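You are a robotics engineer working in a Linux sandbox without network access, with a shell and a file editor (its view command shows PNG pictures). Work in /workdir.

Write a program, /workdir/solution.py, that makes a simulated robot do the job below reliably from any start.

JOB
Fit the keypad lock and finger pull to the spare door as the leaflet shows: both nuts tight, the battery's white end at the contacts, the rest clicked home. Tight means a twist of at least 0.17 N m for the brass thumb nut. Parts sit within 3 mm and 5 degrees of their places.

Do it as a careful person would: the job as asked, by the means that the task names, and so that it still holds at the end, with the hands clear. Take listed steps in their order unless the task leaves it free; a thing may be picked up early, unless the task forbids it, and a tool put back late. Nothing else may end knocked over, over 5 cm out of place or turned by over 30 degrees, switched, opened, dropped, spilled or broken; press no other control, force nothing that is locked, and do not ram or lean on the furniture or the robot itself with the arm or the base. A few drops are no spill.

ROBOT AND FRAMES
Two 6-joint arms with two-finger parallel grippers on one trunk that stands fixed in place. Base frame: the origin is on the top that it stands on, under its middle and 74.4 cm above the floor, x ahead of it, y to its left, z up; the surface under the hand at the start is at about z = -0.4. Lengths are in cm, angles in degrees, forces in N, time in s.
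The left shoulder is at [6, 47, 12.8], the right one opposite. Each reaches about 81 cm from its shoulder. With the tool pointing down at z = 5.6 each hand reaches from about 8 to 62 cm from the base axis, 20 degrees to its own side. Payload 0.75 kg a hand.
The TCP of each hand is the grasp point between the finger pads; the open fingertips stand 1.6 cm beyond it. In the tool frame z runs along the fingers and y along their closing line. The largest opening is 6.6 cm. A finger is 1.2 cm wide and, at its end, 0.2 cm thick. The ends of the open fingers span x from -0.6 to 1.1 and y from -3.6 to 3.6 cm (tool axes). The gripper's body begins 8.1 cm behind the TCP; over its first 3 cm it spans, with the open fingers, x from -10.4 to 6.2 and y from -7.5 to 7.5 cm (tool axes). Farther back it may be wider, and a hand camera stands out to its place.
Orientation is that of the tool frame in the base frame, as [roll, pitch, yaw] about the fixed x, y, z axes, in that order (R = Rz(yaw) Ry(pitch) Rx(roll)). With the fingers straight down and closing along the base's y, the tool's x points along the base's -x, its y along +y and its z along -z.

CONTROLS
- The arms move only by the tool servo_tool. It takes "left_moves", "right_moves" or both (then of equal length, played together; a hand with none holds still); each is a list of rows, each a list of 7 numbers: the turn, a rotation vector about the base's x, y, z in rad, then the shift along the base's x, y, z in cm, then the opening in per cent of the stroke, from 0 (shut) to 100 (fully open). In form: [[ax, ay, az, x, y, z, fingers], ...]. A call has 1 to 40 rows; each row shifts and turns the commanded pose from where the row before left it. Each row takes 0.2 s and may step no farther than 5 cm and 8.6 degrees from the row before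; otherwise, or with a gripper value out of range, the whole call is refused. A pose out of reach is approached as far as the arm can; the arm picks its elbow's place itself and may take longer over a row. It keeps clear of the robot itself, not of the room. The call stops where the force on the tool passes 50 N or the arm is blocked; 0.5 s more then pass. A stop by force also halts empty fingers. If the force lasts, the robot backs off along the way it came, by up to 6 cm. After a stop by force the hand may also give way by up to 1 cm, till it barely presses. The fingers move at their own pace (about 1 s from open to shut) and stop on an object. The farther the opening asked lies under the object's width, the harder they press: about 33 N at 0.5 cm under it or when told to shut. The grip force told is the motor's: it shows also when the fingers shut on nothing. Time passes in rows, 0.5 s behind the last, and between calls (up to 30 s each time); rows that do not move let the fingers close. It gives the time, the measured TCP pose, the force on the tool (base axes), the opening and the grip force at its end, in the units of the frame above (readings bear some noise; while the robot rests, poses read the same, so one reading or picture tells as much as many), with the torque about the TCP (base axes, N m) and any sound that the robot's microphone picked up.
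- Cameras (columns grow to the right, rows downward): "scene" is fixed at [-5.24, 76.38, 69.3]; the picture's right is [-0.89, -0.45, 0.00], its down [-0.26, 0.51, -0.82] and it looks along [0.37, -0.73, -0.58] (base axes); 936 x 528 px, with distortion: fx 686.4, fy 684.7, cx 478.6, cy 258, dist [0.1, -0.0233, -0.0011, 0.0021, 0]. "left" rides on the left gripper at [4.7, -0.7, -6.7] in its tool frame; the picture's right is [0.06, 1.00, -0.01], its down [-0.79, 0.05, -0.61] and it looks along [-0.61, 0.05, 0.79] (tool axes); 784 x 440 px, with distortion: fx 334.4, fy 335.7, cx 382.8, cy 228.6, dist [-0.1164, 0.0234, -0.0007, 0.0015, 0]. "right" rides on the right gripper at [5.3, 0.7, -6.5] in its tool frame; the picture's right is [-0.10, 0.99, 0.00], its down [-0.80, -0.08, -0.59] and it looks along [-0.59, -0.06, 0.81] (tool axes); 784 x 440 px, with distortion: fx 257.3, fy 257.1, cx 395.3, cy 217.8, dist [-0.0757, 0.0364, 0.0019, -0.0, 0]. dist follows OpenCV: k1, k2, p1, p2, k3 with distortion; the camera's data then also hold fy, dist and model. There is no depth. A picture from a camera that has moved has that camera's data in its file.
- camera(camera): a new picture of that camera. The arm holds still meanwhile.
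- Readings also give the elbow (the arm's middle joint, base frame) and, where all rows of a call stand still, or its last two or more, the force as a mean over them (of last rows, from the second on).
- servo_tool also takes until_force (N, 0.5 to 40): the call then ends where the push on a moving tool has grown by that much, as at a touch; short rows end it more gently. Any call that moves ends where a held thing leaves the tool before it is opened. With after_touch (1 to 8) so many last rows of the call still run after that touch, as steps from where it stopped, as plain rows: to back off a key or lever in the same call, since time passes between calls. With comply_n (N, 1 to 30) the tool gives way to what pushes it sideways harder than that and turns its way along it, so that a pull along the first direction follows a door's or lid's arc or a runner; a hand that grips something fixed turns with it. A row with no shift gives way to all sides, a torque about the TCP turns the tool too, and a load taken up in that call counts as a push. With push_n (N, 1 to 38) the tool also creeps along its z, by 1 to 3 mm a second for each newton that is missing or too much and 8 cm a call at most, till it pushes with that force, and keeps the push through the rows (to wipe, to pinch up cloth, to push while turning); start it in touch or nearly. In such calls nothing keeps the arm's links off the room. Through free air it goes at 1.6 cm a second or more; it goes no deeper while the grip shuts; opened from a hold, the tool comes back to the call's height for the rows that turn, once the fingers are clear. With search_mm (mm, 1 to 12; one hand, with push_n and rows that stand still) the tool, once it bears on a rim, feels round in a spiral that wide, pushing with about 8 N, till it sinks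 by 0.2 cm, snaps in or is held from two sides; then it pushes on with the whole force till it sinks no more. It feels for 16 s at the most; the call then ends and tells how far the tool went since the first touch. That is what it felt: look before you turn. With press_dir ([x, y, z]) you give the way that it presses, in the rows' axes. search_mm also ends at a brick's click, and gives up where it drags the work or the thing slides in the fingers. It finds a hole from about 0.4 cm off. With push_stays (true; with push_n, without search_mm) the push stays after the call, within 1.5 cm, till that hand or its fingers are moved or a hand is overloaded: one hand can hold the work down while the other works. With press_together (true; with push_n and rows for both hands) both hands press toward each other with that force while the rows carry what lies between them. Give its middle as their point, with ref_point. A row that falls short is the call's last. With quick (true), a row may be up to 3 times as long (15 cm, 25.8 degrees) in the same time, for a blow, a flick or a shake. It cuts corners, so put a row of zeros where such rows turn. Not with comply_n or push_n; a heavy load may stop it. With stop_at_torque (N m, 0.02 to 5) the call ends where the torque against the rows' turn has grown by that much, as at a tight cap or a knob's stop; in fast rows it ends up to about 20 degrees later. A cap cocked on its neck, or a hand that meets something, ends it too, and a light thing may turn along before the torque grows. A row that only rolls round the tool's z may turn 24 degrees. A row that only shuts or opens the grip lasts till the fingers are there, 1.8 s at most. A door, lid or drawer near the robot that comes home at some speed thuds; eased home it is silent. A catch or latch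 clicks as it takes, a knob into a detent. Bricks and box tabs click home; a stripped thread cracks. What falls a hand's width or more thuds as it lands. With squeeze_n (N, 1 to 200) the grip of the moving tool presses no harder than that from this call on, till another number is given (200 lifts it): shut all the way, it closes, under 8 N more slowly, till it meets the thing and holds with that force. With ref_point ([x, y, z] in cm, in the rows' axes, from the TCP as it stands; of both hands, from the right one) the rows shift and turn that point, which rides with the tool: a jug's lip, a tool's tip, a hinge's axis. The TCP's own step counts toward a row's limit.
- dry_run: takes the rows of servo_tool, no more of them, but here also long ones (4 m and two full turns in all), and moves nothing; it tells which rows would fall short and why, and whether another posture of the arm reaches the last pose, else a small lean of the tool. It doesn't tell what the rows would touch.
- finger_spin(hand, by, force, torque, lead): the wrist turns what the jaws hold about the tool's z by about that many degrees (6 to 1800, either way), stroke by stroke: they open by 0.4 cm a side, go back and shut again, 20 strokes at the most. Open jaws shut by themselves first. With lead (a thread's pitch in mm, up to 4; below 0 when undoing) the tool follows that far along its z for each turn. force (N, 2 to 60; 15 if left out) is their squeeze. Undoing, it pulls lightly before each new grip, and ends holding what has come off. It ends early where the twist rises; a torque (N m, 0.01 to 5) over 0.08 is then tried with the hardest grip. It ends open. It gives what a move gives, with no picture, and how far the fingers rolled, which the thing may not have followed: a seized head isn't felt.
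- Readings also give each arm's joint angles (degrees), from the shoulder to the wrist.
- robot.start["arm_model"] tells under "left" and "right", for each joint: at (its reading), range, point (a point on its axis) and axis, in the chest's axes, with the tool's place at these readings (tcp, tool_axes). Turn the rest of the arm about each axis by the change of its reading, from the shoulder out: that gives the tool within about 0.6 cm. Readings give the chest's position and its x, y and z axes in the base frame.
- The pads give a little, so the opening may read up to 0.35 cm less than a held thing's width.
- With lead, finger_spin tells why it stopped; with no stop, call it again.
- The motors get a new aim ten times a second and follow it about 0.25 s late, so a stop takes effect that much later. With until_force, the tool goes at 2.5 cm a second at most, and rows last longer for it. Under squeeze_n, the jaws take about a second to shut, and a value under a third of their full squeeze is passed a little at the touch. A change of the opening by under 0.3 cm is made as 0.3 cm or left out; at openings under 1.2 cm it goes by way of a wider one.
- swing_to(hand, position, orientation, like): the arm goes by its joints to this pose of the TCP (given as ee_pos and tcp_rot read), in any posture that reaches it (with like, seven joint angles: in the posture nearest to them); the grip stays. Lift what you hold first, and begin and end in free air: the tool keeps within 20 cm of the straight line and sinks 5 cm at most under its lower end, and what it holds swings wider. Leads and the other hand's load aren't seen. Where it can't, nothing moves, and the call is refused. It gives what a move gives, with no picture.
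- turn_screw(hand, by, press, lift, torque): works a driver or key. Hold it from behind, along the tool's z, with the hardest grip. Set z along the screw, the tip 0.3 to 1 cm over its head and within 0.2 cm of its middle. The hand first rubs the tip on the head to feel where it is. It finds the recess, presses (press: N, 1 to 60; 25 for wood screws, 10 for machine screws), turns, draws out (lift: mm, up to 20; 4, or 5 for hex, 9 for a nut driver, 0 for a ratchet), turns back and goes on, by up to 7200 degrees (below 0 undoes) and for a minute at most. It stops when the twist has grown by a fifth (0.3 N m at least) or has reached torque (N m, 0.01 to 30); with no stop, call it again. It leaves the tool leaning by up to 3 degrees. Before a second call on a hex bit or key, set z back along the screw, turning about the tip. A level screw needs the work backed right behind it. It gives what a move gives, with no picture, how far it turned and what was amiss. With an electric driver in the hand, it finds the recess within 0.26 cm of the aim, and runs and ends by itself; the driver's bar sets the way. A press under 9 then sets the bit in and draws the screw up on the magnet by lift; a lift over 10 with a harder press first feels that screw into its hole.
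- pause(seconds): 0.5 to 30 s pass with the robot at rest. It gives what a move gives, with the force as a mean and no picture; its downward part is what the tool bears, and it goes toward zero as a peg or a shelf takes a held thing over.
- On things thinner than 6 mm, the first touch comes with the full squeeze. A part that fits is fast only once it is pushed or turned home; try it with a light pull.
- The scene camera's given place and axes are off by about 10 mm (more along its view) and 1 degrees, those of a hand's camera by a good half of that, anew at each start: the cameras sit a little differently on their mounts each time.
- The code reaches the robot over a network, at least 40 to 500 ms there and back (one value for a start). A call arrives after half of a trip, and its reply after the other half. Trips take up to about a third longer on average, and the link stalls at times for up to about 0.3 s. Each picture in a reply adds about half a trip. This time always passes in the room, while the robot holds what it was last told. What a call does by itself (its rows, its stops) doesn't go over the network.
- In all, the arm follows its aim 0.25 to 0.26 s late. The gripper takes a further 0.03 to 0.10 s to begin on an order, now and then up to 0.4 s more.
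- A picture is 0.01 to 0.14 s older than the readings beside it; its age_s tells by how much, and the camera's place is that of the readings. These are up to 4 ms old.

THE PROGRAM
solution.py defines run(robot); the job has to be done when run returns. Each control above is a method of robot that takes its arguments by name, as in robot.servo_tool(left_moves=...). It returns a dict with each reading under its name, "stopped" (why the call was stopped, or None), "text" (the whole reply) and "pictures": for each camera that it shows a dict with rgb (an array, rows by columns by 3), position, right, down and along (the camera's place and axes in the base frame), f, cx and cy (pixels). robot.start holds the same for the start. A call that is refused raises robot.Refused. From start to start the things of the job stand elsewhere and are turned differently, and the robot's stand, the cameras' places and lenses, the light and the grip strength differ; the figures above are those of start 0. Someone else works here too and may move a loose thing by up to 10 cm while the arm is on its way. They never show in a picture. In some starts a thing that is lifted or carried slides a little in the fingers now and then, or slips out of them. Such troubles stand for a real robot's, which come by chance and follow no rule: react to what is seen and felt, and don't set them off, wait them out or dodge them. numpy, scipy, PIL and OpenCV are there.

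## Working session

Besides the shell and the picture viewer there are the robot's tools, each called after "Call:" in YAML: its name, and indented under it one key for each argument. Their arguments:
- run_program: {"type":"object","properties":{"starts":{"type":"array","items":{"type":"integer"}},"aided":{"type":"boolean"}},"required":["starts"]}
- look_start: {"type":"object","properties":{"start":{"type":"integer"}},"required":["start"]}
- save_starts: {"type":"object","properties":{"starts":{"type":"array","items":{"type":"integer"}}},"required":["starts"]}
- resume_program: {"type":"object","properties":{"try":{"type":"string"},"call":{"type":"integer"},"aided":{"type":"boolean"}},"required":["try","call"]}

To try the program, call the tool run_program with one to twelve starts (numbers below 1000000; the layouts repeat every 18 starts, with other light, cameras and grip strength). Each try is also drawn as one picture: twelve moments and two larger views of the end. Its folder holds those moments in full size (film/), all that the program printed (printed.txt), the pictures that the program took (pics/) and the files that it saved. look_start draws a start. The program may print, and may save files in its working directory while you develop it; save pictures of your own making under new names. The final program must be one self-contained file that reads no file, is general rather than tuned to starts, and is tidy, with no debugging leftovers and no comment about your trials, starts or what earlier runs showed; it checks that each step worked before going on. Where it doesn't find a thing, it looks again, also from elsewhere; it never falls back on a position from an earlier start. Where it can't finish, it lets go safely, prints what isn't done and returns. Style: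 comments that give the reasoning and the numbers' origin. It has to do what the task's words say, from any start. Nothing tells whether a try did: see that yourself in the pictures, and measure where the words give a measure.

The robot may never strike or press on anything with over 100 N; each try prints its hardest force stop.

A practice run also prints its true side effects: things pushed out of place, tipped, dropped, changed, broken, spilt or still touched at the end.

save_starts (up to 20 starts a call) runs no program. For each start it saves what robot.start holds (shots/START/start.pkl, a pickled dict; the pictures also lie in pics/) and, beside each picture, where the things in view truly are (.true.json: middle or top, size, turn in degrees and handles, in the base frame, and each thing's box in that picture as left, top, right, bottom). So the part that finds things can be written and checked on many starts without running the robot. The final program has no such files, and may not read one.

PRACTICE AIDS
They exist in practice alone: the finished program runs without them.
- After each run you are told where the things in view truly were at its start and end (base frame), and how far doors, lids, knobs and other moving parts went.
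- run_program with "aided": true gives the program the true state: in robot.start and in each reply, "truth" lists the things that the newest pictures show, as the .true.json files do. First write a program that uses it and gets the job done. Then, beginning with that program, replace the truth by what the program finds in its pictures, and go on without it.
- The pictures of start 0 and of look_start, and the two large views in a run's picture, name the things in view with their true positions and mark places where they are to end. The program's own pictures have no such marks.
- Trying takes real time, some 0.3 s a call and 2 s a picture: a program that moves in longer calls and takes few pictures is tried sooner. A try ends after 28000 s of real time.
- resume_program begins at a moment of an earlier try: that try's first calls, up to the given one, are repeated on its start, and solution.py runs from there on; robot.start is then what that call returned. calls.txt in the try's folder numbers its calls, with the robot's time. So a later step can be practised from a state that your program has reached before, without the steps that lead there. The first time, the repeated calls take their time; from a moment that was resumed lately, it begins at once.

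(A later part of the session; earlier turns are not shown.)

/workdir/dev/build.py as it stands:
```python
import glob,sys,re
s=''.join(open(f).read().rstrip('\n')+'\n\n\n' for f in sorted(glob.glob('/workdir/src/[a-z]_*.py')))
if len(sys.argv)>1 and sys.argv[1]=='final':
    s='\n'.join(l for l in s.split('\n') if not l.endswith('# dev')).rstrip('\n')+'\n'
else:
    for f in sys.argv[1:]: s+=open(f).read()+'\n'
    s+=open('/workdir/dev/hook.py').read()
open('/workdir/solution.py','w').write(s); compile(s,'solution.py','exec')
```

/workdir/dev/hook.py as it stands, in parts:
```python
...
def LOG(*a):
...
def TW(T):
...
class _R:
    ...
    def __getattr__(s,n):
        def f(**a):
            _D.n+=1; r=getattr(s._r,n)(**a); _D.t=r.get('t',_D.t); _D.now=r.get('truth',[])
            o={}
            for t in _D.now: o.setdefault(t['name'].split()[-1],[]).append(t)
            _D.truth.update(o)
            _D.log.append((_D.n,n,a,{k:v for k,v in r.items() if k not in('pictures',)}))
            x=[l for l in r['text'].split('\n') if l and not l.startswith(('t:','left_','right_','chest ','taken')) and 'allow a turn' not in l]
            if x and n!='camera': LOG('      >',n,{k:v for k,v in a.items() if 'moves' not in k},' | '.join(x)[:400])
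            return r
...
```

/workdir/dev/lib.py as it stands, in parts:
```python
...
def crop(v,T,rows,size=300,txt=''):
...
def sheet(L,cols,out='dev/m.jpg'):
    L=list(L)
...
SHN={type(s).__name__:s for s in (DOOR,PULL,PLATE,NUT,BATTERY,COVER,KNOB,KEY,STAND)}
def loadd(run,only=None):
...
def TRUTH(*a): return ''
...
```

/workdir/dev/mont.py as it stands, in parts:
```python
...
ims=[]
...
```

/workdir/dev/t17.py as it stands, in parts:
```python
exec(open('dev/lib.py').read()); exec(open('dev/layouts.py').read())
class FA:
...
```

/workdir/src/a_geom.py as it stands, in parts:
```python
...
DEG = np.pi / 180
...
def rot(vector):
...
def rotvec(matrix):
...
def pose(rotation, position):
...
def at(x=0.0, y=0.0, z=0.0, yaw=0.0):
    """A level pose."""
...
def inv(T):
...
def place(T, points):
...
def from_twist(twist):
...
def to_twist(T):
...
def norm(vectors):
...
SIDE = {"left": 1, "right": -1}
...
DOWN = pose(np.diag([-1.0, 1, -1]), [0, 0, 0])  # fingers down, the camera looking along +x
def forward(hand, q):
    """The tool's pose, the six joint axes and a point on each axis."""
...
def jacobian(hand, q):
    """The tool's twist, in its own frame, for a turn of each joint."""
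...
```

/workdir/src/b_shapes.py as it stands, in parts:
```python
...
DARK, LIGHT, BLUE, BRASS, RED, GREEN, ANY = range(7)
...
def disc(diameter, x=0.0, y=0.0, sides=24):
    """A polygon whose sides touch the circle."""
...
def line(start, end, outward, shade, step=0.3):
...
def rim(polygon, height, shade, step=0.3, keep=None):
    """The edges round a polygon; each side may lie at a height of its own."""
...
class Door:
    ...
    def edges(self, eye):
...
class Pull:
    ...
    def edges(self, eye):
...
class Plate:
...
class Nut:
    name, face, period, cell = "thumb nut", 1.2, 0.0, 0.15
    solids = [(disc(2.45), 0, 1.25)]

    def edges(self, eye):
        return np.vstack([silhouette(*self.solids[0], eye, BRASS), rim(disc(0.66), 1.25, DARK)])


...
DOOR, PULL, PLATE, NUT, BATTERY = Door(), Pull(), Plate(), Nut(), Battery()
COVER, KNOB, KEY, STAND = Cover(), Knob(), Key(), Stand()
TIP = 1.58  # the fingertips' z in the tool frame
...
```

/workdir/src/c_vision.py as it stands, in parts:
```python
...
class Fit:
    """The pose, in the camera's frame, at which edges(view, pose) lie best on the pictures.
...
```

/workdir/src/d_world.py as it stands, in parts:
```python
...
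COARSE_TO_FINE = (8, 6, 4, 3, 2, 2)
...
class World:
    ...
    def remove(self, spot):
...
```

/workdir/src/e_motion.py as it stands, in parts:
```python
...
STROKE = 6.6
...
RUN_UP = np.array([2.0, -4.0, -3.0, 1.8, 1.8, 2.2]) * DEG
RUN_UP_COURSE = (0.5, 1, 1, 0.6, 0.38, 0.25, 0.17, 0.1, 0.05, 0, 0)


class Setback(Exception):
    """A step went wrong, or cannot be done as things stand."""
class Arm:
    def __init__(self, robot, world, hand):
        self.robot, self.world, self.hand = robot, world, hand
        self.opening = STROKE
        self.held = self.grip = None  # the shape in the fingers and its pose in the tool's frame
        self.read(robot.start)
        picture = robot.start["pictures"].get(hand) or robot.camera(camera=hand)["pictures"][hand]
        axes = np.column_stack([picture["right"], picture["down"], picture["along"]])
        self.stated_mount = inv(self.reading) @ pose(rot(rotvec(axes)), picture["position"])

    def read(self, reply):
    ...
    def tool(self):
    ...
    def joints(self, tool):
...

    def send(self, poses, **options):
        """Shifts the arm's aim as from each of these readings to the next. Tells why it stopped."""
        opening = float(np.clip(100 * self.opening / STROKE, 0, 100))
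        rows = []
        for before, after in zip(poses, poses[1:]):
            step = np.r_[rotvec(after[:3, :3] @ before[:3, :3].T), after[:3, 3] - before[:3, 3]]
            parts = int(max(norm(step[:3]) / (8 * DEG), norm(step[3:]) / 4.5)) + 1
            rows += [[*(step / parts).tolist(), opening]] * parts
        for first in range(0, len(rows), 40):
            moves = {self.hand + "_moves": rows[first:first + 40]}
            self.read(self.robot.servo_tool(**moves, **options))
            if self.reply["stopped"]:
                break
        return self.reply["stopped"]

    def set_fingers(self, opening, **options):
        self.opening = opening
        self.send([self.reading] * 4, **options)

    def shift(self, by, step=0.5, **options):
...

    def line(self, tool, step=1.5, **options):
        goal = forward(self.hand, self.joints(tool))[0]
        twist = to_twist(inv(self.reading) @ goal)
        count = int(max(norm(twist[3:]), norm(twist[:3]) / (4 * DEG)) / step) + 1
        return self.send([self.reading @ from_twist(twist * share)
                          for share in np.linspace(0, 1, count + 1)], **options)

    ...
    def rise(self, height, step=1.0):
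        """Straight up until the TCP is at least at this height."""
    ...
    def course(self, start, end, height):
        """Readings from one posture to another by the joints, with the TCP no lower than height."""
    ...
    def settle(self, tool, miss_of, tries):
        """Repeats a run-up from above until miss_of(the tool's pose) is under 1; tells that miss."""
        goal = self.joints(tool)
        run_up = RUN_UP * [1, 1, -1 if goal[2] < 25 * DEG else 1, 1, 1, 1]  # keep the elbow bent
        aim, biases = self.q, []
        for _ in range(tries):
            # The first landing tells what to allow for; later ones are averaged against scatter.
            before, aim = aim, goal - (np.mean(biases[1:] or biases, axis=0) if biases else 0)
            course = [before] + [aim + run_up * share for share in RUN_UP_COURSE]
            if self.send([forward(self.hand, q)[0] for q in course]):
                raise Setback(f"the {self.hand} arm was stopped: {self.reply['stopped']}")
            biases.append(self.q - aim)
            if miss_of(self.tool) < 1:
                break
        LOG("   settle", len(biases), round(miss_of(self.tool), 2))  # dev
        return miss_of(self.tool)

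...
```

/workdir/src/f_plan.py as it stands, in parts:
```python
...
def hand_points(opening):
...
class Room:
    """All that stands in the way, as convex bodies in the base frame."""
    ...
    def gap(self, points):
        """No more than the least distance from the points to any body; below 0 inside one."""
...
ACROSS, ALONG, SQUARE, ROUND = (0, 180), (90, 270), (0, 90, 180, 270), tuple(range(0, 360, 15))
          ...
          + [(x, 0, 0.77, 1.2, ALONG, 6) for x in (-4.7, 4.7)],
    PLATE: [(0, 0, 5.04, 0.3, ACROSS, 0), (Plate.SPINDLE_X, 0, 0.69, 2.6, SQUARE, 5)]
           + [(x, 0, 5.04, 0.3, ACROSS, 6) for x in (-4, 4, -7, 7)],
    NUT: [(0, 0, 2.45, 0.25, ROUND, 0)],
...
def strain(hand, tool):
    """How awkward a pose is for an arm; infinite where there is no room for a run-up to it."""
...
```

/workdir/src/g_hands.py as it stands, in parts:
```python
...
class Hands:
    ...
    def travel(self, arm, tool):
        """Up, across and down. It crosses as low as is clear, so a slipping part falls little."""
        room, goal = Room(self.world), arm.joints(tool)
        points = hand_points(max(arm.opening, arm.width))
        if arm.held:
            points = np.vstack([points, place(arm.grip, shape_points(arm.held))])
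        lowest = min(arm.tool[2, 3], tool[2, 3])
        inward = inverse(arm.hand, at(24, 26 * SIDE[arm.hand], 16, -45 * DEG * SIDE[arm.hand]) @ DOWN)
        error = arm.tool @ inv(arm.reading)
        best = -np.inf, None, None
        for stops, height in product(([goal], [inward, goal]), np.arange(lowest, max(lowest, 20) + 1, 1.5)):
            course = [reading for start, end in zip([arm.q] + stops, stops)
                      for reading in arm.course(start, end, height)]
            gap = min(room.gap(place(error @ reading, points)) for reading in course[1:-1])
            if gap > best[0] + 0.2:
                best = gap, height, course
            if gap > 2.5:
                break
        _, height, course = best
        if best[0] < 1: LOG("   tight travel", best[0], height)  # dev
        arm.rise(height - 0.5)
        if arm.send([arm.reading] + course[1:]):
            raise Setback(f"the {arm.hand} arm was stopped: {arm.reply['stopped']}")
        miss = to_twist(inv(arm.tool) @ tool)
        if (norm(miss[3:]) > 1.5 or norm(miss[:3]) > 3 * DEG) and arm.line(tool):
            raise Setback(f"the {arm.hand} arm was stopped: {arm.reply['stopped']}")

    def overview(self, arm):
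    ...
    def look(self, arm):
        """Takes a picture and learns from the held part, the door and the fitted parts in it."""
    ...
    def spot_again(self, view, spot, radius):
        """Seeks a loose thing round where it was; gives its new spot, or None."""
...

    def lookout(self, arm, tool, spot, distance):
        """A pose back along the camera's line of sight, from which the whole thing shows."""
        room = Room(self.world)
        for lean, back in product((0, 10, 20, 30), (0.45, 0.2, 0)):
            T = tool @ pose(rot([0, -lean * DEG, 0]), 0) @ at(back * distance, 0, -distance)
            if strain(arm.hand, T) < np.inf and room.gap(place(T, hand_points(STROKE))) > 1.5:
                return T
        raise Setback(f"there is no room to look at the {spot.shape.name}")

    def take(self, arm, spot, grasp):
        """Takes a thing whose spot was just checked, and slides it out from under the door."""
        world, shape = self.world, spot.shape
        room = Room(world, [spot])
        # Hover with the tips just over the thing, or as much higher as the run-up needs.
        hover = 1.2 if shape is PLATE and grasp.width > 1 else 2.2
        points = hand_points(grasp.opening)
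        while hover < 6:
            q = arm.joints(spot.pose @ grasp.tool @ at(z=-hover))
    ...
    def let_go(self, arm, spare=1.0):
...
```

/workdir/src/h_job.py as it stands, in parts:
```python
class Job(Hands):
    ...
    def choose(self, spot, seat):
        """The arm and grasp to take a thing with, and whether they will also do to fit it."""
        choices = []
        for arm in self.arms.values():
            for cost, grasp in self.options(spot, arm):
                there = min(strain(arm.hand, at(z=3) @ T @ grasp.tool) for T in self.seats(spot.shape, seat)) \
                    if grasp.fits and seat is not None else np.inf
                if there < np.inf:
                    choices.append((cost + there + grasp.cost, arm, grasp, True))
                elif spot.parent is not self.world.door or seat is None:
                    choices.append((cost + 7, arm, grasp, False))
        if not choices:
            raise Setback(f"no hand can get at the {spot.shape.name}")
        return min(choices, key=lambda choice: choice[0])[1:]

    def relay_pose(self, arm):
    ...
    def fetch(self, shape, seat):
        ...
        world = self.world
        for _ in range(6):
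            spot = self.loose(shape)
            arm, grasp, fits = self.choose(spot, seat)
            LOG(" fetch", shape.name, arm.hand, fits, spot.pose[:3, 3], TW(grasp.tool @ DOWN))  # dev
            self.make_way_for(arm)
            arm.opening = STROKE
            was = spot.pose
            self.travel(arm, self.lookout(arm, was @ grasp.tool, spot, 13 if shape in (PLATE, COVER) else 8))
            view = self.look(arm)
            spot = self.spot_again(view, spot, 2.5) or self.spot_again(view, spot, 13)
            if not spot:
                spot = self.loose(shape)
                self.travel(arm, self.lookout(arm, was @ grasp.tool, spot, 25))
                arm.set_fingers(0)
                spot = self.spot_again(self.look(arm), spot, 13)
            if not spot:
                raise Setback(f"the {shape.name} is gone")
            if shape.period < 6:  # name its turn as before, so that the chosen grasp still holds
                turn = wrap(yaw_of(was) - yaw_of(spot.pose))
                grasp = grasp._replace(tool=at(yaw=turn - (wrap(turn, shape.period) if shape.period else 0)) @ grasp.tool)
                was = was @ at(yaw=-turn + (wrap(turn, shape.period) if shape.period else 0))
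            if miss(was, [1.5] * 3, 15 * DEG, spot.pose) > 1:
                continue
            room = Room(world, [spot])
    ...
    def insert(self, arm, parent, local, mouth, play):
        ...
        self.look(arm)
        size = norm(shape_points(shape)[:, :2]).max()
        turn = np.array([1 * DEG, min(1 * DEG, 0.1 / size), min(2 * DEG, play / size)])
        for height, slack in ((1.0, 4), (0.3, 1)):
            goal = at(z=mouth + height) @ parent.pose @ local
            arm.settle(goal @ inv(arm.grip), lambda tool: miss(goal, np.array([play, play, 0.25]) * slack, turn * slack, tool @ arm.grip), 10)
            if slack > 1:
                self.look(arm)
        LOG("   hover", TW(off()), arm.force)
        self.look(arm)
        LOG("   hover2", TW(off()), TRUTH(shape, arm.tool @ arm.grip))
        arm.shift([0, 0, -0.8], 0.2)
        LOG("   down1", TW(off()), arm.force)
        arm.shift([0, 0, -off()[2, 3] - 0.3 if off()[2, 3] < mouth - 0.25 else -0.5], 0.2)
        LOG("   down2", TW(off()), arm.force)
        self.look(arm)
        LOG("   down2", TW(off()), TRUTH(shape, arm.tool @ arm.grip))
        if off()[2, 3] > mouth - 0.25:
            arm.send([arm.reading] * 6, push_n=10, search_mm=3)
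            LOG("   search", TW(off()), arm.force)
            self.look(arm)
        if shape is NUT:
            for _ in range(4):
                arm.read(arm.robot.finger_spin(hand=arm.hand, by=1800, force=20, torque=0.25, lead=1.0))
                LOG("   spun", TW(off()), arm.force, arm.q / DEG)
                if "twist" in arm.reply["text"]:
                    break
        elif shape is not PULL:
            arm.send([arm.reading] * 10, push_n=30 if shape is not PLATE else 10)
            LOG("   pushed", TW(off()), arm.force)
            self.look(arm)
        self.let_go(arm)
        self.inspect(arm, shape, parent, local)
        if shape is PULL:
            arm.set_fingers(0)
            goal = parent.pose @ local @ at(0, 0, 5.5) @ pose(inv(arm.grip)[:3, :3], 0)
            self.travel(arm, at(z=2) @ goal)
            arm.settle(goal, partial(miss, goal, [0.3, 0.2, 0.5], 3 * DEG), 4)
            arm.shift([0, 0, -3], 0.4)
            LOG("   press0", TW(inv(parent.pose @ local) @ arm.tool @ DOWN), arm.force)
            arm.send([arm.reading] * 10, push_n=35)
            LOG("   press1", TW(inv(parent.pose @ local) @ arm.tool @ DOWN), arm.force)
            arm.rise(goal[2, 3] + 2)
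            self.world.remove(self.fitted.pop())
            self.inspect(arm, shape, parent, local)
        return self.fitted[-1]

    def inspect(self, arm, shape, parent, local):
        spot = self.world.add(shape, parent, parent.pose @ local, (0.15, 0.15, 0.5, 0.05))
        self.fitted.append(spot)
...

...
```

```bash
cd /workdir; ls runs/014_start8/pics/*.png | tail -12; python dev/mont.py dev/m.jpg $(ls runs/014_start8/pics/*.png | tail -8 | sed -n '1p;2p;5p;8p') -c 2 -r
```

```text
runs/014_start8/pics/117_left.png
runs/014_start8/pics/122_left.png
runs/014_start8/pics/132_left.png
runs/014_start8/pics/139_left.png
runs/014_start8/pics/147_left.png
runs/014_start8/pics/152_left.png
runs/014_start8/pics/158_left.png
runs/014_start8/pics/161_left.png
runs/014_start8/pics/175_left.png
runs/014_start8/pics/178_left.png
runs/014_start8/pics/181_left.png
runs/014_start8/pics/187_left.png
```

View /workdir/dev/m.jpg

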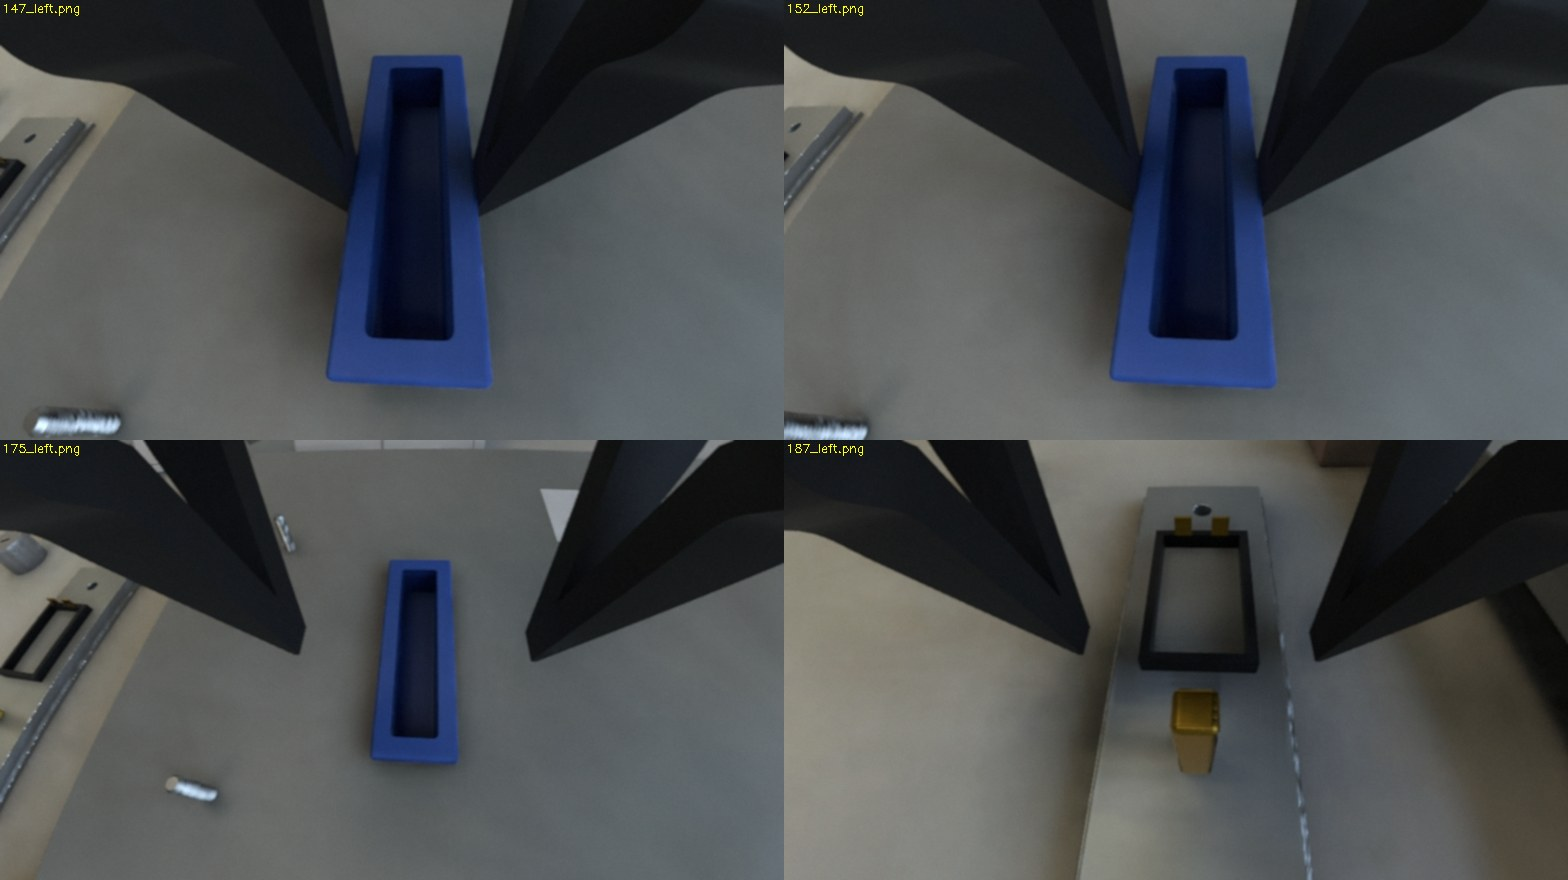

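```bash
cd /workdir; cat > dev/ed.py <<'E'
def sub(f,*pairs):
    f='/workdir/src/'+f; s=open(f).read()
    for a,b in zip(pairs[::2],pairs[1::2]):
        assert s.count(a)==1,(f,s.count(a),a); s=s.replace(a,b)
    open(f,'w').write(s)
def between(f,a,b,new):
    f='/workdir/src/'+f; s=open(f).read(); assert s.count(a)==1,(f,s.count(a),a); i=s.index(a); j=s.index(b,i+1) if b else len(s)
    open(f,'w').write(s[:i]+new+s[j:])
E
python - <<'E'
exec(open('dev/ed.py').read())
sub('f_plan.py','''    PLATE: [(0, 0, 5.04, 0.3, ACROSS, 0), (Plate.SPINDLE_X, 0, 0.69, 2.6, SQUARE, 5)]
           + [(x, 0, 5.04, 0.3, ACROSS, 6) for x in (-4, 4, -7, 7)],''','''    PLATE: [(Plate.SPINDLE_X, 0, 0.69, 2.4, turns, cost) for turns, cost in ((ALONG, 0), (ACROSS, 1))]
           + [(x, 0, 5.6, 0.1, ACROSS, 4 + abs(x) / 2) for x in (0, -4, 4, -7, 7)],''')
sub('e_motion.py','''RUN_UP_COURSE = (0.5, 1, 1, 0.6, 0.38, 0.25, 0.17, 0.1, 0.05, 0, 0)
''','''RUN_UP_COURSE = (0.5, 1, 1, 0.6, 0.38, 0.25, 0.17, 0.1, 0.05, 0, 0)
STIFFNESS = np.array([65, 238, 238, 73, 72, 20]) * 100.0  # N cm for each rad off a joint's aim
''','''        self.read(robot.start)
''','''        self.read(robot.start)
        self.aim = self.reading  # the commanded pose, reckoned since the hand was last free
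        self.heard = ""
''')
between('e_motion.py','    def send(','    def set_fingers','''    def rows(self, poses, longest=(8 * DEG, 4.5)):
        opening = float(np.clip(100 * self.opening / STROKE, 0, 100))
        rows = []
        for before, after in zip(poses, poses[1:]):
            step = np.r_[rotvec(after[:3, :3] @ before[:3, :3].T), after[:3, 3] - before[:3, 3]]
            parts = int(max(norm(step.reshape(2, 3)) / longest)) + 1
            rows += [[*(step / parts).tolist(), opening]] * parts
        return rows

    def can_reach(self, tool):
        """Asks the robot whether its own body leaves room for this pose and for a run-up to it."""
        goal = self.world.joints(self.hand, tool)
        if goal is None:
            return False
        poses = self.course(self.q, goal + RUN_UP, 25)[::-5][::-1]
        poses += [forward(self.hand, goal + share * RUN_UP)[0] for share in (1, -0.2)]
        rows = self.rows([self.reading] + poses, (np.pi, 100))
        return "fall short" not in self.robot.dry_run(**{self.hand + "_moves": rows})["text"]

    def send(self, poses, **options):
        """Shifts the arm's aim as from each of these readings to the next. Tells why it stopped."""
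        rows = self.rows(poses)
        self.aim = pose(poses[-1][:3, :3] @ poses[0][:3, :3].T @ self.aim[:3, :3],
                        self.aim[:3, 3] + poses[-1][:3, 3] - poses[0][:3, 3])
        for first in range(0, len(rows), 40):
            moves = {self.hand + "_moves": rows[first:first + 40]}
            self.read(self.robot.servo_tool(**moves, **options))
            self.heard += str(self.reply.get("heard", ""))
            if self.reply["stopped"] or "out of reach" in self.reply["text"]:
                self.aim = self.reading
                return self.reply["stopped"] or "out of reach"
        return None

    def relax(self):
        """Takes the aim back to where the hand is, so that it no longer presses."""
        self.send([self.aim, self.reading, self.reading])

    def press(self, point, forces):
        """Bears on a point of the tool with these forces in turn.

        An aim that merely lies deeper would also push outward, half as hard; so each joint is
        wound up by just the torque that the force needs.
        """
        local = np.array(forces) @ self.tool[:3, :3]
        torques = np.c_[np.cross(point, local), local] @ jacobian(self.hand, self.q)
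        return self.send([self.aim] + [forward(self.hand, q)[0] for q in self.q + torques / STIFFNESS])

''')
sub('e_motion.py','''            if self.send([forward(self.hand, q)[0] for q in course]):
                raise Setback(f"the {self.hand} arm was stopped: {self.reply['stopped']}")
''','''            self.move_freely([forward(self.hand, q)[0] for q in course])
''','''    def relax(self):''','''    def move_freely(self, poses):
        why = self.send(poses)
        self.aim = self.reading
        if why:
            raise Setback(f"the {self.hand} arm was stopped: {why}")

    def relax(self):''','''    def line(self, tool, step=1.5, **options):''','''    def line(self, tool, step=1.5):''','''        return self.send([self.reading @ from_twist(twist * share)
                          for share in np.linspace(0, 1, count + 1)], **options)''','''        self.move_freely([self.reading @ from_twist(twist * share)
                          for share in np.linspace(0, 1, count + 1)])''')
sub('g_hands.py','''        if arm.send([arm.reading] + course[1:]):
            raise Setback(f"the {arm.hand} arm was stopped: {arm.reply['stopped']}")
        miss = to_twist(inv(arm.tool) @ tool)
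        if (norm(miss[3:]) > 1.5 or norm(miss[:3]) > 3 * DEG) and arm.line(tool):
            raise Setback(f"the {arm.hand} arm was stopped: {arm.reply['stopped']}")
''','''        arm.move_freely([arm.reading] + course[1:])
        if miss(tool, [1.5] * 3, 3 * DEG, arm.tool) > 1:
            arm.line(tool)
''','''            if strain(arm.hand, T) < np.inf and room.gap(place(T, hand_points(STROKE))) > 1.5:
''','''            if (strain(arm.hand, T) < np.inf and room.gap(place(T, hand_points(STROKE))) > 1.5
                    and arm.can_reach(T)):
''')
sub('h_job.py','''        if not choices:
            raise Setback(f"no hand can get at the {spot.shape.name}")
        return min(choices, key=lambda choice: choice[0])[1:]
''','''        for _, arm, grasp, fits in sorted(choices, key=lambda choice: choice[0]):
            if arm.can_reach(spot.pose @ grasp.tool):
                return arm, grasp, fits
        raise Setback(f"no hand can get at the {spot.shape.name}")
''')
between('h_job.py','        LOG("   hover", TW(off())','    def inspect','''        LOG("   hover", TW(off()), arm.force)
        arm.shift([0, 0, -0.8], 0.2)
        LOG("   down1", TW(off()), arm.force)
        arm.shift([0, 0, -off()[2, 3] - 0.3 if off()[2, 3] < mouth - 0.25 else -0.5], 0.2)
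        LOG("   down2", TW(off()), arm.force)
        self.look(arm)
        LOG("   down2", TW(off()), TRUTH(shape, arm.tool @ arm.grip))
        if off()[2, 3] > mouth - 0.25:
            arm.relax()
            arm.send([arm.reading] * 6, push_n=10, search_mm=3)
            LOG("   search", TW(off()), arm.force)
            self.look(arm)
        for f in (8, 16, 24, 32, 40)[:1 if shape in (NUT, PULL, PLATE) else 5]:
            arm.heard = ""
            arm.press([0, 0, 1], [[0, 0, -f + 4]] + [[0, 0, -f]] * 4)
            LOG("   pushed", f, TW(off()), arm.force)
            if arm.heard: break
        arm.relax()
        self.look(arm)
        LOG("   relaxed", TW(off()), TRUTH(shape, arm.tool @ arm.grip))
        if shape is NUT:
            for _ in range(4):
                arm.read(arm.robot.finger_spin(hand=arm.hand, by=1800, force=20, torque=0.25, lead=1.0))
                LOG("   spun", TW(off()), arm.force, arm.q / DEG)
                if "twist" in arm.reply["text"]:
                    break
        self.let_go(arm)
        self.inspect(arm, shape, parent, local)
        if shape is PULL:
            arm.set_fingers(0)
            goal = parent.pose @ local @ at(0, 0, 5.5) @ pose(inv(arm.grip)[:3, :3], 0)
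            self.travel(arm, at(z=2) @ goal)
            arm.settle(goal, partial(miss, goal, [0.3, 0.2, 0.5], 3 * DEG), 4)
            arm.shift([0, 0, -3.5], 0.4)
            LOG("   press0", TW(inv(parent.pose @ local) @ arm.tool @ DOWN), arm.force)
            for f in (8, 16, 24, 32, 40):
                arm.heard = ""
                arm.press([0, 0, TIP], [[0, 0, -f + 4]] + [[0, 0, -f]] * 4)
                LOG("   press", f, TW(inv(parent.pose @ local) @ arm.tool @ DOWN), arm.force)
                if arm.heard: break
            arm.relax()
            arm.rise(goal[2, 3] + 2)
            self.world.remove(self.fitted.pop())
            self.inspect(arm, shape, parent, local)
        return self.fitted[-1]

''')
sub('b_shapes.py','''"thumb nut", 1.2, 0.0, 0.15
    solids = [(disc(2.45), 0, 1.25)]''','''"thumb nut", 1.3, 0.0, 0.15
    solids = [(disc(2.45), 0, 1.35)]''','rim(disc(0.66), 1.25, DARK)','rim(disc(0.66), 1.4, DARK)')
E
python dev/build.py
```

```text
(no output)
```

Call:
run_program:
  starts: [4,8]
  aided: true

```text
start 4: the program crashed; ended at 172 s after 72 calls; force stops 0; side effects: none; picture: runs/016_start4/film.png
truly, at the start (base frame, cm): lock plate middle [3.3, 30.0, 1.3], turned 71.0 degrees; blue finger pull middle [33.8, -32.7, 0.1], turned -142.0 degrees; brass thumb nut middle [16.9, -26.1, -0.2], turned -14.0 degrees; brass thumb nut middle [33.4, -18.4, -0.2], turned -9.0 degrees; green block battery middle [42.5, 33.7, -0.1], turned -15.0 degrees; keypad cover middle [31.4, 49.0, 0.6], turned 30.0 degrees; silver lock knob middle [12.1, -12.8, 0.3], turned -113.0 degrees; red master key middle [20.8, -31.8, 1.7], turned 97.0 degrees; keypad lock leaflet middle [60.2, 32.0, 11.8], turned -87.0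 degrees; key stand middle [20.8, -31.8, 0.0], turned -83.0 degrees
truly, at the end (base frame, cm): lock plate middle [3.3, 30.0, 1.3], turned 71.0 degrees; blue finger pull middle [38.8, -33.7, 0.1], turned -142.0 degrees; brass thumb nut middle [16.9, -26.1, -0.2], turned -14.0 degrees; brass thumb nut middle [33.4, -18.4, -0.2], turned -9.0 degrees; green block battery middle [42.5, 33.7, -0.1], turned -15.0 degrees; keypad cover middle [31.4, 49.0, 0.6], turned 30.0 degrees; silver lock knob middle [12.1, -12.8, 0.3], turned -113.0 degrees; red master key middle [20.8, -31.8, 1.7], turned 97.0 degrees; key stand middle [20.8, -31.8, 0.0], turned -83.0 degrees; keypad lock leaflet middle [60.2, 32.0, 11.8], turned -87.0 degrees
Traceback (most recent call last):
  File "solution.py", line 1577, in run
    try: _run(_R(robot))
         ~~~~^^^^^^^^^^^
  File "solution.py", line 1543, in run
    Job(robot).run()
    ~~~~~~~~~~~~~~^^
  File "solution.py", line 1529, in run
    self.fit(PULL, door, at(z=-1.65), 1.65, 0.06)
    ~~~~~~~~^^^^^^^^^^^^^^^^^^^^^^^^^^^^^^^^^^^^^
  File "solution.py", line 1523, in fit
    arm = self.fetch(shape, parent.pose @ local)
  File "solution.py", line 1434, in fetch
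    self.take(arm, spot, grasp)
    ~~~~~~~~~^^^^^^^^^^^^^^^^^^
  File "solution.py", line 1305, in take
    raise Setback(f"the {shape.name} is no longer where it was")
<run_path>.Setback: the finger pull is no longer where it was

start 8: the program crashed; ended at 253 s after 142 calls; force stops 0; side effects: none; picture: runs/016_start8/film.png
truly, at the start (base frame, cm): lock plate middle [39.3, 25.0, 2.2], turned -101.0 degrees; blue finger pull middle [32.2, -25.1, 1.0], turned -91.0 degrees; brass thumb nut middle [2.2, -17.8, 0.7], turned 104.0 degrees; brass thumb nut middle [14.0, -25.9, 0.7], turned 22.0 degrees; green block battery middle [11.7, -15.0, 0.8], turned 0.0 degrees; keypad cover middle [19.9, 30.3, 1.5], turned -35.0 degrees; silver lock knob middle [51.0, 33.6, 1.2], turned 10.0 degrees; red master key middle [32.5, -40.7, 2.6], turned 91.0 degrees; key stand middle [32.5, -40.7, 0.9], turned -94.0 degrees; keypad lock leaflet middle [70.5, 13.5, 13.6], turned -97.0 degrees
truly, at the end (base frame, cm): lock plate middle [39.3, 25.0, 2.2], turned -101.0 degrees; blue finger pull middle [36.8, 1.3, 3.4], turned -97.0 degrees; brass thumb nut middle [2.2, -17.8, 0.7], turned 104.0 degrees; brass thumb nut middle [14.0, -25.9, 0.7], turned 22.0 degrees; green block battery middle [11.7, -15.0, 0.8], turned 0.0 degrees; keypad cover middle [19.9, 30.3, 1.5], turned -35.0 degrees; silver lock knob middle [51.0, 33.6, 1.2], turned 10.0 degrees; red master key middle [32.5, -40.7, 2.6], turned 91.0 degrees; keypad lock leaflet middle [70.5, 13.5, 13.6], turned -97.0 degrees; key stand middle [32.5, -40.7, 0.9], turned -94.0 degrees
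Traceback (most recent call last):
  File "solution.py", line 1577, in run
    try: _run(_R(robot))
         ~~~~^^^^^^^^^^^
  File "solution.py", line 1543, in run
    Job(robot).run()
    ~~~~~~~~~~~~~~^^
  File "solution.py", line 1529, in run
    self.fit(PULL, door, at(z=-1.65), 1.65, 0.06)
    ~~~~~~~~^^^^^^^^^^^^^^^^^^^^^^^^^^^^^^^^^^^^^
  File "solution.py", line 1524, in fit
    return self.insert(arm, parent, local, mouth, play)
           ~~~~~~~~~~~^^^^^^^^^^^^^^^^^^^^^^^^^^^^^^^^^
  File "solution.py", line 1492, in insert
    self.inspect(arm, shape, parent, local)
    ~~~~~~~~~~~~^^^^^^^^^^^^^^^^^^^^^^^^^^^
  File "solution.py", line 1517, in inspect
    self.travel(arm, self.lookout(arm, tool @ at(yaw=turn * DEG * SIDE[arm.hand]), spot, distance))
                     ~~~~~~~~~~~~^^^^^^^^^^^^^^^^^^^^^^^^^^^^^^^^^^^^^^^^^^^^^^^^^^^^^^^^^^^^^^^^^
  File "solution.py", line 1278, in lookout
    raise Setback(f"there is no room to look at the {spot.shape.name}")
<run_path>.Setback: there is no room to look at the finger pull
```

```bash
cd /workdir; python - <<'E'
exec(open('dev/ed.py').read())
between('g_hands.py','    def lookout','    def take','''    def lookout(self, arm, tool, distance):
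        """Goes back from this pose along the camera's line of sight, or as near that as it can."""
        room = Room(self.world)
        for turn, lean, back in product((0, 30, -30, 60, -60, 120, -120), (0, 10, 20, 30), (0.45, 0.2, 0)):
            T = (tool @ at(yaw=turn * DEG) @ pose(rot([0, -lean * DEG, 0]), 0)
                 @ at(back * distance, 0, -distance))
            if (strain(arm.hand, T) < np.inf and room.gap(place(T, hand_points(STROKE))) > 1.5
                    and arm.can_reach(T)):
                self.travel(arm, T)
                return self.look(arm)
        raise Setback(f"there is no room to look at {tool[:3, 3].round()}")

''')
sub('h_job.py','''            self.travel(arm, self.lookout(arm, was @ grasp.tool, spot, 13 if shape in (PLATE, COVER) else 8))
            view = self.look(arm)
''','''            view = self.lookout(arm, was @ grasp.tool, 13 if shape in (PLATE, COVER) else 8)
''','''                self.travel(arm, self.lookout(arm, was @ grasp.tool, spot, 25))
                arm.set_fingers(0)
                spot = self.spot_again(self.look(arm), spot, 13)
''','''                arm.opening = 0
                spot = self.spot_again(self.lookout(arm, was @ grasp.tool, 25), spot, 13)
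''','''            self.travel(arm, self.lookout(arm, tool @ at(yaw=turn * DEG * SIDE[arm.hand]), spot, distance))
            self.look(arm)
''','''            self.lookout(arm, tool @ at(yaw=turn * DEG * SIDE[arm.hand]), distance)
''','''            self.take(arm, spot, grasp)
''','''            try:
                self.take(arm, spot, grasp)
            except Setback as why:
                LOG("  !!", why)
                continue
''')
s=open('dev/hook.py').read().replace("if x and n!='camera'","if x and n!='camera' and 'every row' not in x[0]")
open('dev/hook.py','w').write(s)
E
python dev/build.py; grep -v dry_run runs/016_start8/log.txt | sed -n '10,/Traceback/p' | tail -22| cut -c1-200
```

```text
[86 185s]    put [ 0.13  0.16 -0.14] r[-0.2 -0.1 -0.3] [1.1 4.4 9.4]
[91 189s]  fetch finger pull right True [21.68 -0.63  3.87] [0.15 0.   2.68] r[0. 0. 0.]
[95 193s]    again finger pull [(160, np.float64(1.0)), (29, np.float64(0.18)), (23, np.float64(0.14)), (25, np.float64(0.16))]
[98 201s]    settle 2 0.48
[100 202s]    hover 158 1.00 [-0.02  0.01 -0.08] r[ 0.   0.1 -0.1]
[102 208s]    settle 2 0.58
[104 209s]    hover 158 1.00 [-0.   -0.01 -0.06] r[ 0.   0.1 -0. ]
[105 211s]    at grasp [ 0.06 -0.03 -0.01] r[-0.  -0.1 -0. ] [ 1.  -0.1  1.8] truth-est [ 0.54 -0.2  -0.02] yaw -0.3 tilt 0
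[106 213s]    shut 3.08 [ 0.28 -0.03  0.14] r[-0.1  0.6 -0.5] [-1.27 -3.68  1.5 ]
[111 223s]    grip 142 1.00 change [-0.09 -0.01  0.01] r[ 0.2  0.6 -0.5]
[112 226s]    settle 1 0.49
[114 227s]    grip 88 0.62 change [ 0.08  0.01 -0.07] r[-0.  -1.7  0.2]
[116 233s]    settle 2 0.79
[116 233s]    hover [-0.03  0.01  2.09] r[ 0.1 -0.2 -0.2] [0.2 1.8 2.2]
[117 235s]    down1 [ 0.03 -0.08  1.16] r[-0.1 -0.1 -0.2] [2.1 3.4 1.5]
[118 237s]    down2 [ 0.02 -0.    0.68] r[ 0.4 -0.3 -0.2] [ 2.3  3.7 13.8]
[120 238s]    grip 139 0.99 change [-0.15  0.01 -0.23] r[0.1 3.7 0. ]
[120 238s]    down2 [-0.12  0.01  0.44] r[ 0.5  3.5 -0.2] truth-est [ 0.73 -0.26 -0.29] yaw -0.4 tilt 2
[121 240s]    pushed 8 [-0.13 -0.01  0.43] r[0.2 3.6 0. ] [-4.96 -6.21  9.58]
[124 242s]    grip 141 1.00 change [ 0.02  0.   -0.05] r[ 0.2 -0.6  0. ]
[124 242s]    relaxed [-0.12 -0.02  0.39] r[0.3 3.1 0. ] truth-est [ 0.72 -0.33 -0.24] yaw -0.6 tilt 2
[142 251s] Traceback (most recent call last):
```

Call:
run_program:
  starts: [4,8]
  aided: true

```text
start 4: the program crashed; ended at 239 s after 139 calls; force stops 0; side effects: none; picture: runs/017_start4/film.png
truly, at the start (base frame, cm): lock plate middle [3.3, 30.0, 1.3], turned 71.0 degrees; blue finger pull middle [33.8, -32.7, 0.1], turned -142.0 degrees; brass thumb nut middle [16.9, -26.1, -0.2], turned -14.0 degrees; brass thumb nut middle [33.4, -18.4, -0.2], turned -9.0 degrees; green block battery middle [42.5, 33.7, -0.1], turned -15.0 degrees; keypad cover middle [31.4, 49.0, 0.6], turned 30.0 degrees; silver lock knob middle [12.1, -12.8, 0.3], turned -113.0 degrees; red master key middle [20.8, -31.8, 1.7], turned 97.0 degrees; keypad lock leaflet middle [60.2, 32.0, 11.8], turned -87.0 degrees; key stand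 middle [20.8, -31.8, 0.0], turned -83.0 degrees
truly, at the end (base frame, cm): lock plate middle [3.3, 30.0, 1.3], turned 71.0 degrees; blue finger pull middle [30.9, 7.1, 2.5], turned -84.0 degrees; brass thumb nut middle [16.9, -26.1, -0.2], turned -14.0 degrees; green block battery middle [42.5, 33.7, -0.1], turned -15.0 degrees; keypad cover middle [31.4, 49.0, 0.6], turned 30.0 degrees; silver lock knob middle [12.1, -12.8, 0.3], turned -113.0 degrees; red master key middle [20.8, -31.8, 1.7], turned 97.0 degrees; keypad lock leaflet middle [60.2, 32.0, 11.8], turned -87.0 degrees; key stand middle [20.8, -31.8, 0.0], turned -83.0 degrees
Traceback (most recent call last):
  File "solution.py", line 1580, in run
    try: _run(_R(robot))
         ~~~~^^^^^^^^^^^
  File "solution.py", line 1546, in run
    Job(robot).run()
    ~~~~~~~~~~~~~~^^
  File "solution.py", line 1532, in run
    self.fit(PULL, door, at(z=-1.65), 1.65, 0.06)
    ~~~~~~~~^^^^^^^^^^^^^^^^^^^^^^^^^^^^^^^^^^^^^
  File "solution.py", line 1527, in fit
    return self.insert(arm, parent, local, mouth, play)
           ~~~~~~~~~~~^^^^^^^^^^^^^^^^^^^^^^^^^^^^^^^^^
  File "solution.py", line 1496, in insert
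    self.inspect(arm, shape, parent, local)
    ~~~~~~~~~~~~^^^^^^^^^^^^^^^^^^^^^^^^^^^
  File "solution.py", line 1521, in inspect
    self.lookout(arm, tool @ at(yaw=turn * DEG * SIDE[arm.hand]), distance)
    ~~~~~~~~~~~~^^^^^^^^^^^^^^^^^^^^^^^^^^^^^^^^^^^^^^^^^^^^^^^^^^^^^^^^^^^
  File "solution.py", line 1280, in lookout
    raise Setback(f"there is no room to look at {tool[:3, 3].round()}")
<run_path>.Setback: there is no room to look at [31.  7.  3.]

start 8: the program crashed; ended at 447 s after 296 calls; force stops 0; side effects: none; picture: runs/017_start8/film.png
truly, at the start (base frame, cm): lock plate middle [39.3, 25.0, 2.2], turned -101.0 degrees; blue finger pull middle [32.2, -25.1, 1.0], turned -91.0 degrees; brass thumb nut middle [2.2, -17.8, 0.7], turned 104.0 degrees; brass thumb nut middle [14.0, -25.9, 0.7], turned 22.0 degrees; green block battery middle [11.7, -15.0, 0.8], turned 0.0 degrees; keypad cover middle [19.9, 30.3, 1.5], turned -35.0 degrees; silver lock knob middle [51.0, 33.6, 1.2], turned 10.0 degrees; red master key middle [32.5, -40.7, 2.6], turned 91.0 degrees; key stand middle [32.5, -40.7, 0.9], turned -94.0 degrees; keypad lock leaflet middle [70.5, 13.5, 13.6], turned -97.0 degrees
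truly, at the end (base frame, cm): lock plate middle [37.7, 8.7, 6.0], turned -97.0 degrees; blue finger pull middle [36.8, 1.3, 3.3], turned -97.0 degrees; brass thumb nut middle [22.2, -1.1, 4.5], turned 71.0 degrees; brass thumb nut middle [14.0, -25.9, 0.7], turned 22.0 degrees; green block battery middle [11.7, -15.0, 0.8], turned 0.0 degrees; keypad cover middle [19.9, 30.3, 1.5], turned -35.0 degrees; silver lock knob middle [51.0, 33.6, 1.2], turned 10.0 degrees; red master key middle [32.5, -40.7, 2.6], turned 91.0 degrees; key stand middle [32.5, -40.7, 0.9], turned -94.0 degrees
Traceback (most recent call last):
  File "solution.py", line 1580, in run
    try: _run(_R(robot))
         ~~~~^^^^^^^^^^^
  File "solution.py", line 1546, in run
    Job(robot).run()
    ~~~~~~~~~~~~~~^^
  File "solution.py", line 1535, in run
    self.fit(NUT, door, at(side * 6.62, 7.4, 1.0), 1.0, 0.05)
    ~~~~~~~~^^^^^^^^^^^^^^^^^^^^^^^^^^^^^^^^^^^^^^^^^^^^^^^^^
  File "solution.py", line 1526, in fit
    arm = self.fetch(shape, parent.pose @ local)
  File "solution.py", line 1407, in fetch
    arm, grasp, fits = self.choose(spot, seat)
                       ~~~~~~~~~~~^^^^^^^^^^^^
  File "solution.py", line 1383, in choose
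    raise Setback(f"no hand can get at the {spot.shape.name}")
<run_path>.Setback: no hand can get at the thumb nut
```

```bash
cd /workdir; grep dry_run runs/017_start4/log.txt | cut -c1-260 | sed -n '1,4p'; grep dry_run runs/017_start8/log.txt | cut -c1-260 | sed -n '1,3p;$p'; grep -v dry_run runs/017_start8/log.txt | sed -n '/press0/,/Traceback/p' | cut -c1-200
```

```text
[102 225s]       > dry_run {} right hand would fall short: row 1 (row 1: the arm is stretched; short by 1.1 cm and 0.0 degrees; another posture of the arm reaches the last pose)
[103 225s]       > dry_run {} right hand would fall short: row 1 (row 1: the arm is stretched; short by 0.9 cm and 0.0 degrees; another posture of the arm reaches the last pose)
[104 225s]       > dry_run {} right hand would fall short: row 1 (row 1: the arm is stretched; short by 0.9 cm and 0.0 degrees; another posture of the arm reaches the last pose)
[105 225s]       > dry_run {} right hand would fall short: row 1 (row 1: the arm is stretched; short by 1.1 cm and 0.0 degrees; another posture of the arm reaches the last pose)
[88 184s]       > dry_run {} left hand would fall short: row 4, 5, 6, 7 (row 4: the arm would meet the other arm; short by 3.2 cm and 6.0 degrees; no clear posture reaches the last pose from here; it does with the tool turned by [18.0, -24.0, 1.0] degrees abou
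[127 239s]       > dry_run {} right hand would fall short: row 1, 2 (row 1: the arm is stretched; short by 0.7 cm and 1.0 degrees; another posture of the arm reaches the last pose)
[128 239s]       > dry_run {} right hand would fall short: row 1, 2 (row 1: the arm is stretched; short by 0.7 cm and 1.0 degrees; another posture of the arm reaches the last pose)
[296 439s]       > dry_run {} left hand would fall short: row 5, 6, 7, 8, 9 (row 5: the arm would meet the other arm; short by 0.9 cm and 4.0 degrees; no clear posture reaches the last pose from here; it does with the tool turned by [-30.0, 3.0, 1.0] degrees a
[136 254s]    press0 [-0.04  0.12  2.16] r[ 0.1  1.7 -0.1] [5.2 7.7 8. ]
[137 256s]    press 8 [-0.05  0.11  2.15] r[ 0.   1.7 -0.1] [-4.12 -5.92  8.93]
[138 258s]    press 16 [-0.05  0.11  2.13] r[ 0.2  1.6 -0.1] [ 2.7   4.76 18.09]
[139 259s]       > servo_tool {} heard: snap
[139 259s]    press 24 [-0.07  0.08  2.03] r[ 0.2  1.5 -0.1] [ 1.23  1.9  24.53]
[149 270s]   seated finger pull [ 0.01  0.02  0.02 -0.  ] truth-est [ 0.59 -0.34  0.1 ] yaw -0.6 tilt 0
[149 270s] == lock plate
[150 270s]  fetch lock plate left True [38.7  25.3  -0.16] [-3.43 -0.15  3.98] r[ -0.  -0. -90.]
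[156 282s]    weak finger pull 126 0.79
[156 282s]    again lock plate [(208, np.float64(0.99)), (114, np.float64(0.57)), (47, np.float64(0.22)), (37, np.float64(0.18))]
[158 288s]    settle 1 0.98
[160 289s]    hover 209 0.97 [0.01 0.25 0.16] r[ 0.2 -0.   0.1]
[161 292s]    settle 1 0.82
[163 294s]    hover 193 0.96 [ 0.01  0.01 -0.  ] r[-0.   0.1  0. ]
[164 296s]    at grasp [ 0.08  0.   -0.02] r[-0.1  0.   0.2] [ 0.8 -0.4  2. ] truth-est [ 0.63 -0.23  0.06] yaw -0.7 tilt 0
[165 298s]    shut 0.76 [ 0.04 -0.07  0.  ] r[ 0.1 -0.2  0.3] [-0.91 -0.18  2.28]
[171 307s]    grip 163 0.97 change [-0.02 -0.   -0.24] r[-0.4  0.2  0.2]
[171 307s]    weak door 50 0.76
[173 313s]    settle 2 0.56
[175 315s]    grip 163 0.97 change [-0.    0.   -0.01] r[0.1 0.  0.1]
[176 318s]    settle 1 0.70
[176 318s]    hover [0.02 0.01 2.37] r[0.1 0.4 0.1] [ 0.4 -1.6 -1.6]
[177 320s]    down1 [ 0.07 -0.03  1.56] r[0.  0.4 0. ] [ 0.5 -1.1 -1. ]
[178 322s]    down2 [ 0.05 -0.02 -0.07] r[-0.1  0.2 -0.1] [-0.2 -2.1  5.8]
[180 323s]    grip 146 0.91 change [ 0.  0. -0.] r[-0.1  0.3 -0.1]
[180 323s]    down2 [ 0.06  0.01 -0.05] r[-0.2  0.4 -0.2] truth-est [ 0.57 -0.18 -0.  ] yaw -0.3 tilt 0
[181 325s]    pushed 8 [ 0.07 -0.02 -0.06] r[-0.4  0.2 -0.4] [-0.08 -1.56 10.89]
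[184 328s]    grip 148 0.91 change [-0.01  0.02 -0.01] r[0.1 0.3 0.1]
[184 328s]    relaxed [ 0.07  0.02 -0.04] r[-0.3  0.4 -0.2] truth-est [ 0.56 -0.18 -0.02] yaw -0.4 tilt 0
[193 338s]    weak finger pull 125 0.78
[198 343s]    weak finger pull 99 0.74
[198 343s]   seated lock plate [ 0.03  0.05 -0.07 -0.  ] truth-est [ 0.6  -0.23  0.07] yaw -0.4 tilt 0
[198 343s] == thumb nut
[199 343s]  fetch thumb nut right False [  1.79 -17.56  -0.16] [-0.04  0.14  1.83] r[  0.   0. 105.]
[204 358s]    again thumb nut [(44, np.float64(0.79))]
[207 365s]    settle 2 0.17
[209 366s]    hover 44 0.79 [ 0.    0.05 -0.16] r[ 0.1 -0.  -9.1]
[210 370s]    settle 1 0.93
[212 371s]    hover 49 0.88 [ 0.04  0.03 -0.05] r[  0.1  -0.  -22.1]
[215 380s]    settle 3 0.56
[217 382s]    hover 47 0.84 [ 0.02  0.05 -0.05] r[ 0.1 -0.1 -1.2]
[220 386s]    at grasp [ 0.    0.   -0.09] r[-0.2 -0.2 -5.1] [ 0.4 -3.4 11.2] truth-est [ 0.33 -0.33  0.18] yaw 0.0 tilt 0
[221 389s]   !! the fingers did not get round the thumb nut
[222 389s]  fetch thumb nut right False [  1.87 -17.47  -0.18] [-0.13  0.07  1.83] r[  0.   0. 150.]
[226 392s]    again thumb nut [(46, np.float64(0.82))]
[229 400s]    settle 2 0.17
[231 401s]    hover 46 0.82 [-0.01  0.01 -0.06] r[ 0.1 -0.  -3.1]
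[232 404s]    settle 1 0.47
[234 406s]    hover 47 0.84 [ 0.    0.01 -0.02] r[ 0.1 -0.  -2.9]
[235 409s]    settle 1 0.56
[237 410s]    hover 49 0.88 [-0.    0.02 -0.02] r[ 0.1 -0.  -2.3]
[240 414s]    at grasp [-0.06 -0.04 -0.15] r[-0.1 -0.  -2.7] [-0.3 -3.4 18.2] truth-est [ 0.37 -0.36  0.18] yaw 0.0 tilt 0
[241 416s]    shut 2.36 [-0.09 -0.12 -0.15] r[-0.1 -0.4 -2.8] [ 0.09 -3.57 17.22]
[246 427s]    grip 39 0.97 change [-0.05  0.12  0.02] r[ 1.4  0.9 -0. ]
[246 427s]    weak door 21 0.66
[248 433s]    settle 2 0.23
[249 434s]    put [-0.11  0.05 -0.13] r[-0.1 -0.1  0.1] [-0.8  0.6  1.4]
[296 439s] Traceback (most recent call last):
```

```bash
cd /workdir; cat > dev/ov.py <<'E'
# usage: ov.py run Shape n1 n2 ... : crops with the model's edges (as believed / refitted with -f)
exec(open('dev/lib.py').read())
run,sh=sys.argv[1],SHN[sys.argv[2]]; fit='-f' in sys.argv; raw='-r' in sys.argv; ns=[int(x) for x in sys.argv[3:] if x[0]!='-']
V,_=loadd(run,ns); L=[]
for v in V:
    c=[inv(v.d['mount'])@g for s,g in v.holding if s is sh] or [inv(v.d['camera'])@T for s,T in v.d['present'] if SHN[s] is sh]
    T=min(c,key=lambda T:norm(T[:3,3])); txt=str(v.n)
    if fit:
        f=Fit([v],lambda _,s:sh.edges(inv(s)[:3,3]),T,[.02,.02,.05,.4,.4,.2],(12,)+COARSE_TO_FINE); T=f.pose; txt+=f' {f.count} {f.share:.2f}'
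    rows=sh.edges(inv(T)[:3,3]); L.append(crop(v,T,rows,380,txt))
sheet(L,min(4,len(L)))
E
python dev/ov.py 017_start8 Nut 204 209 237 246 -f
```

```text
(no output)
```

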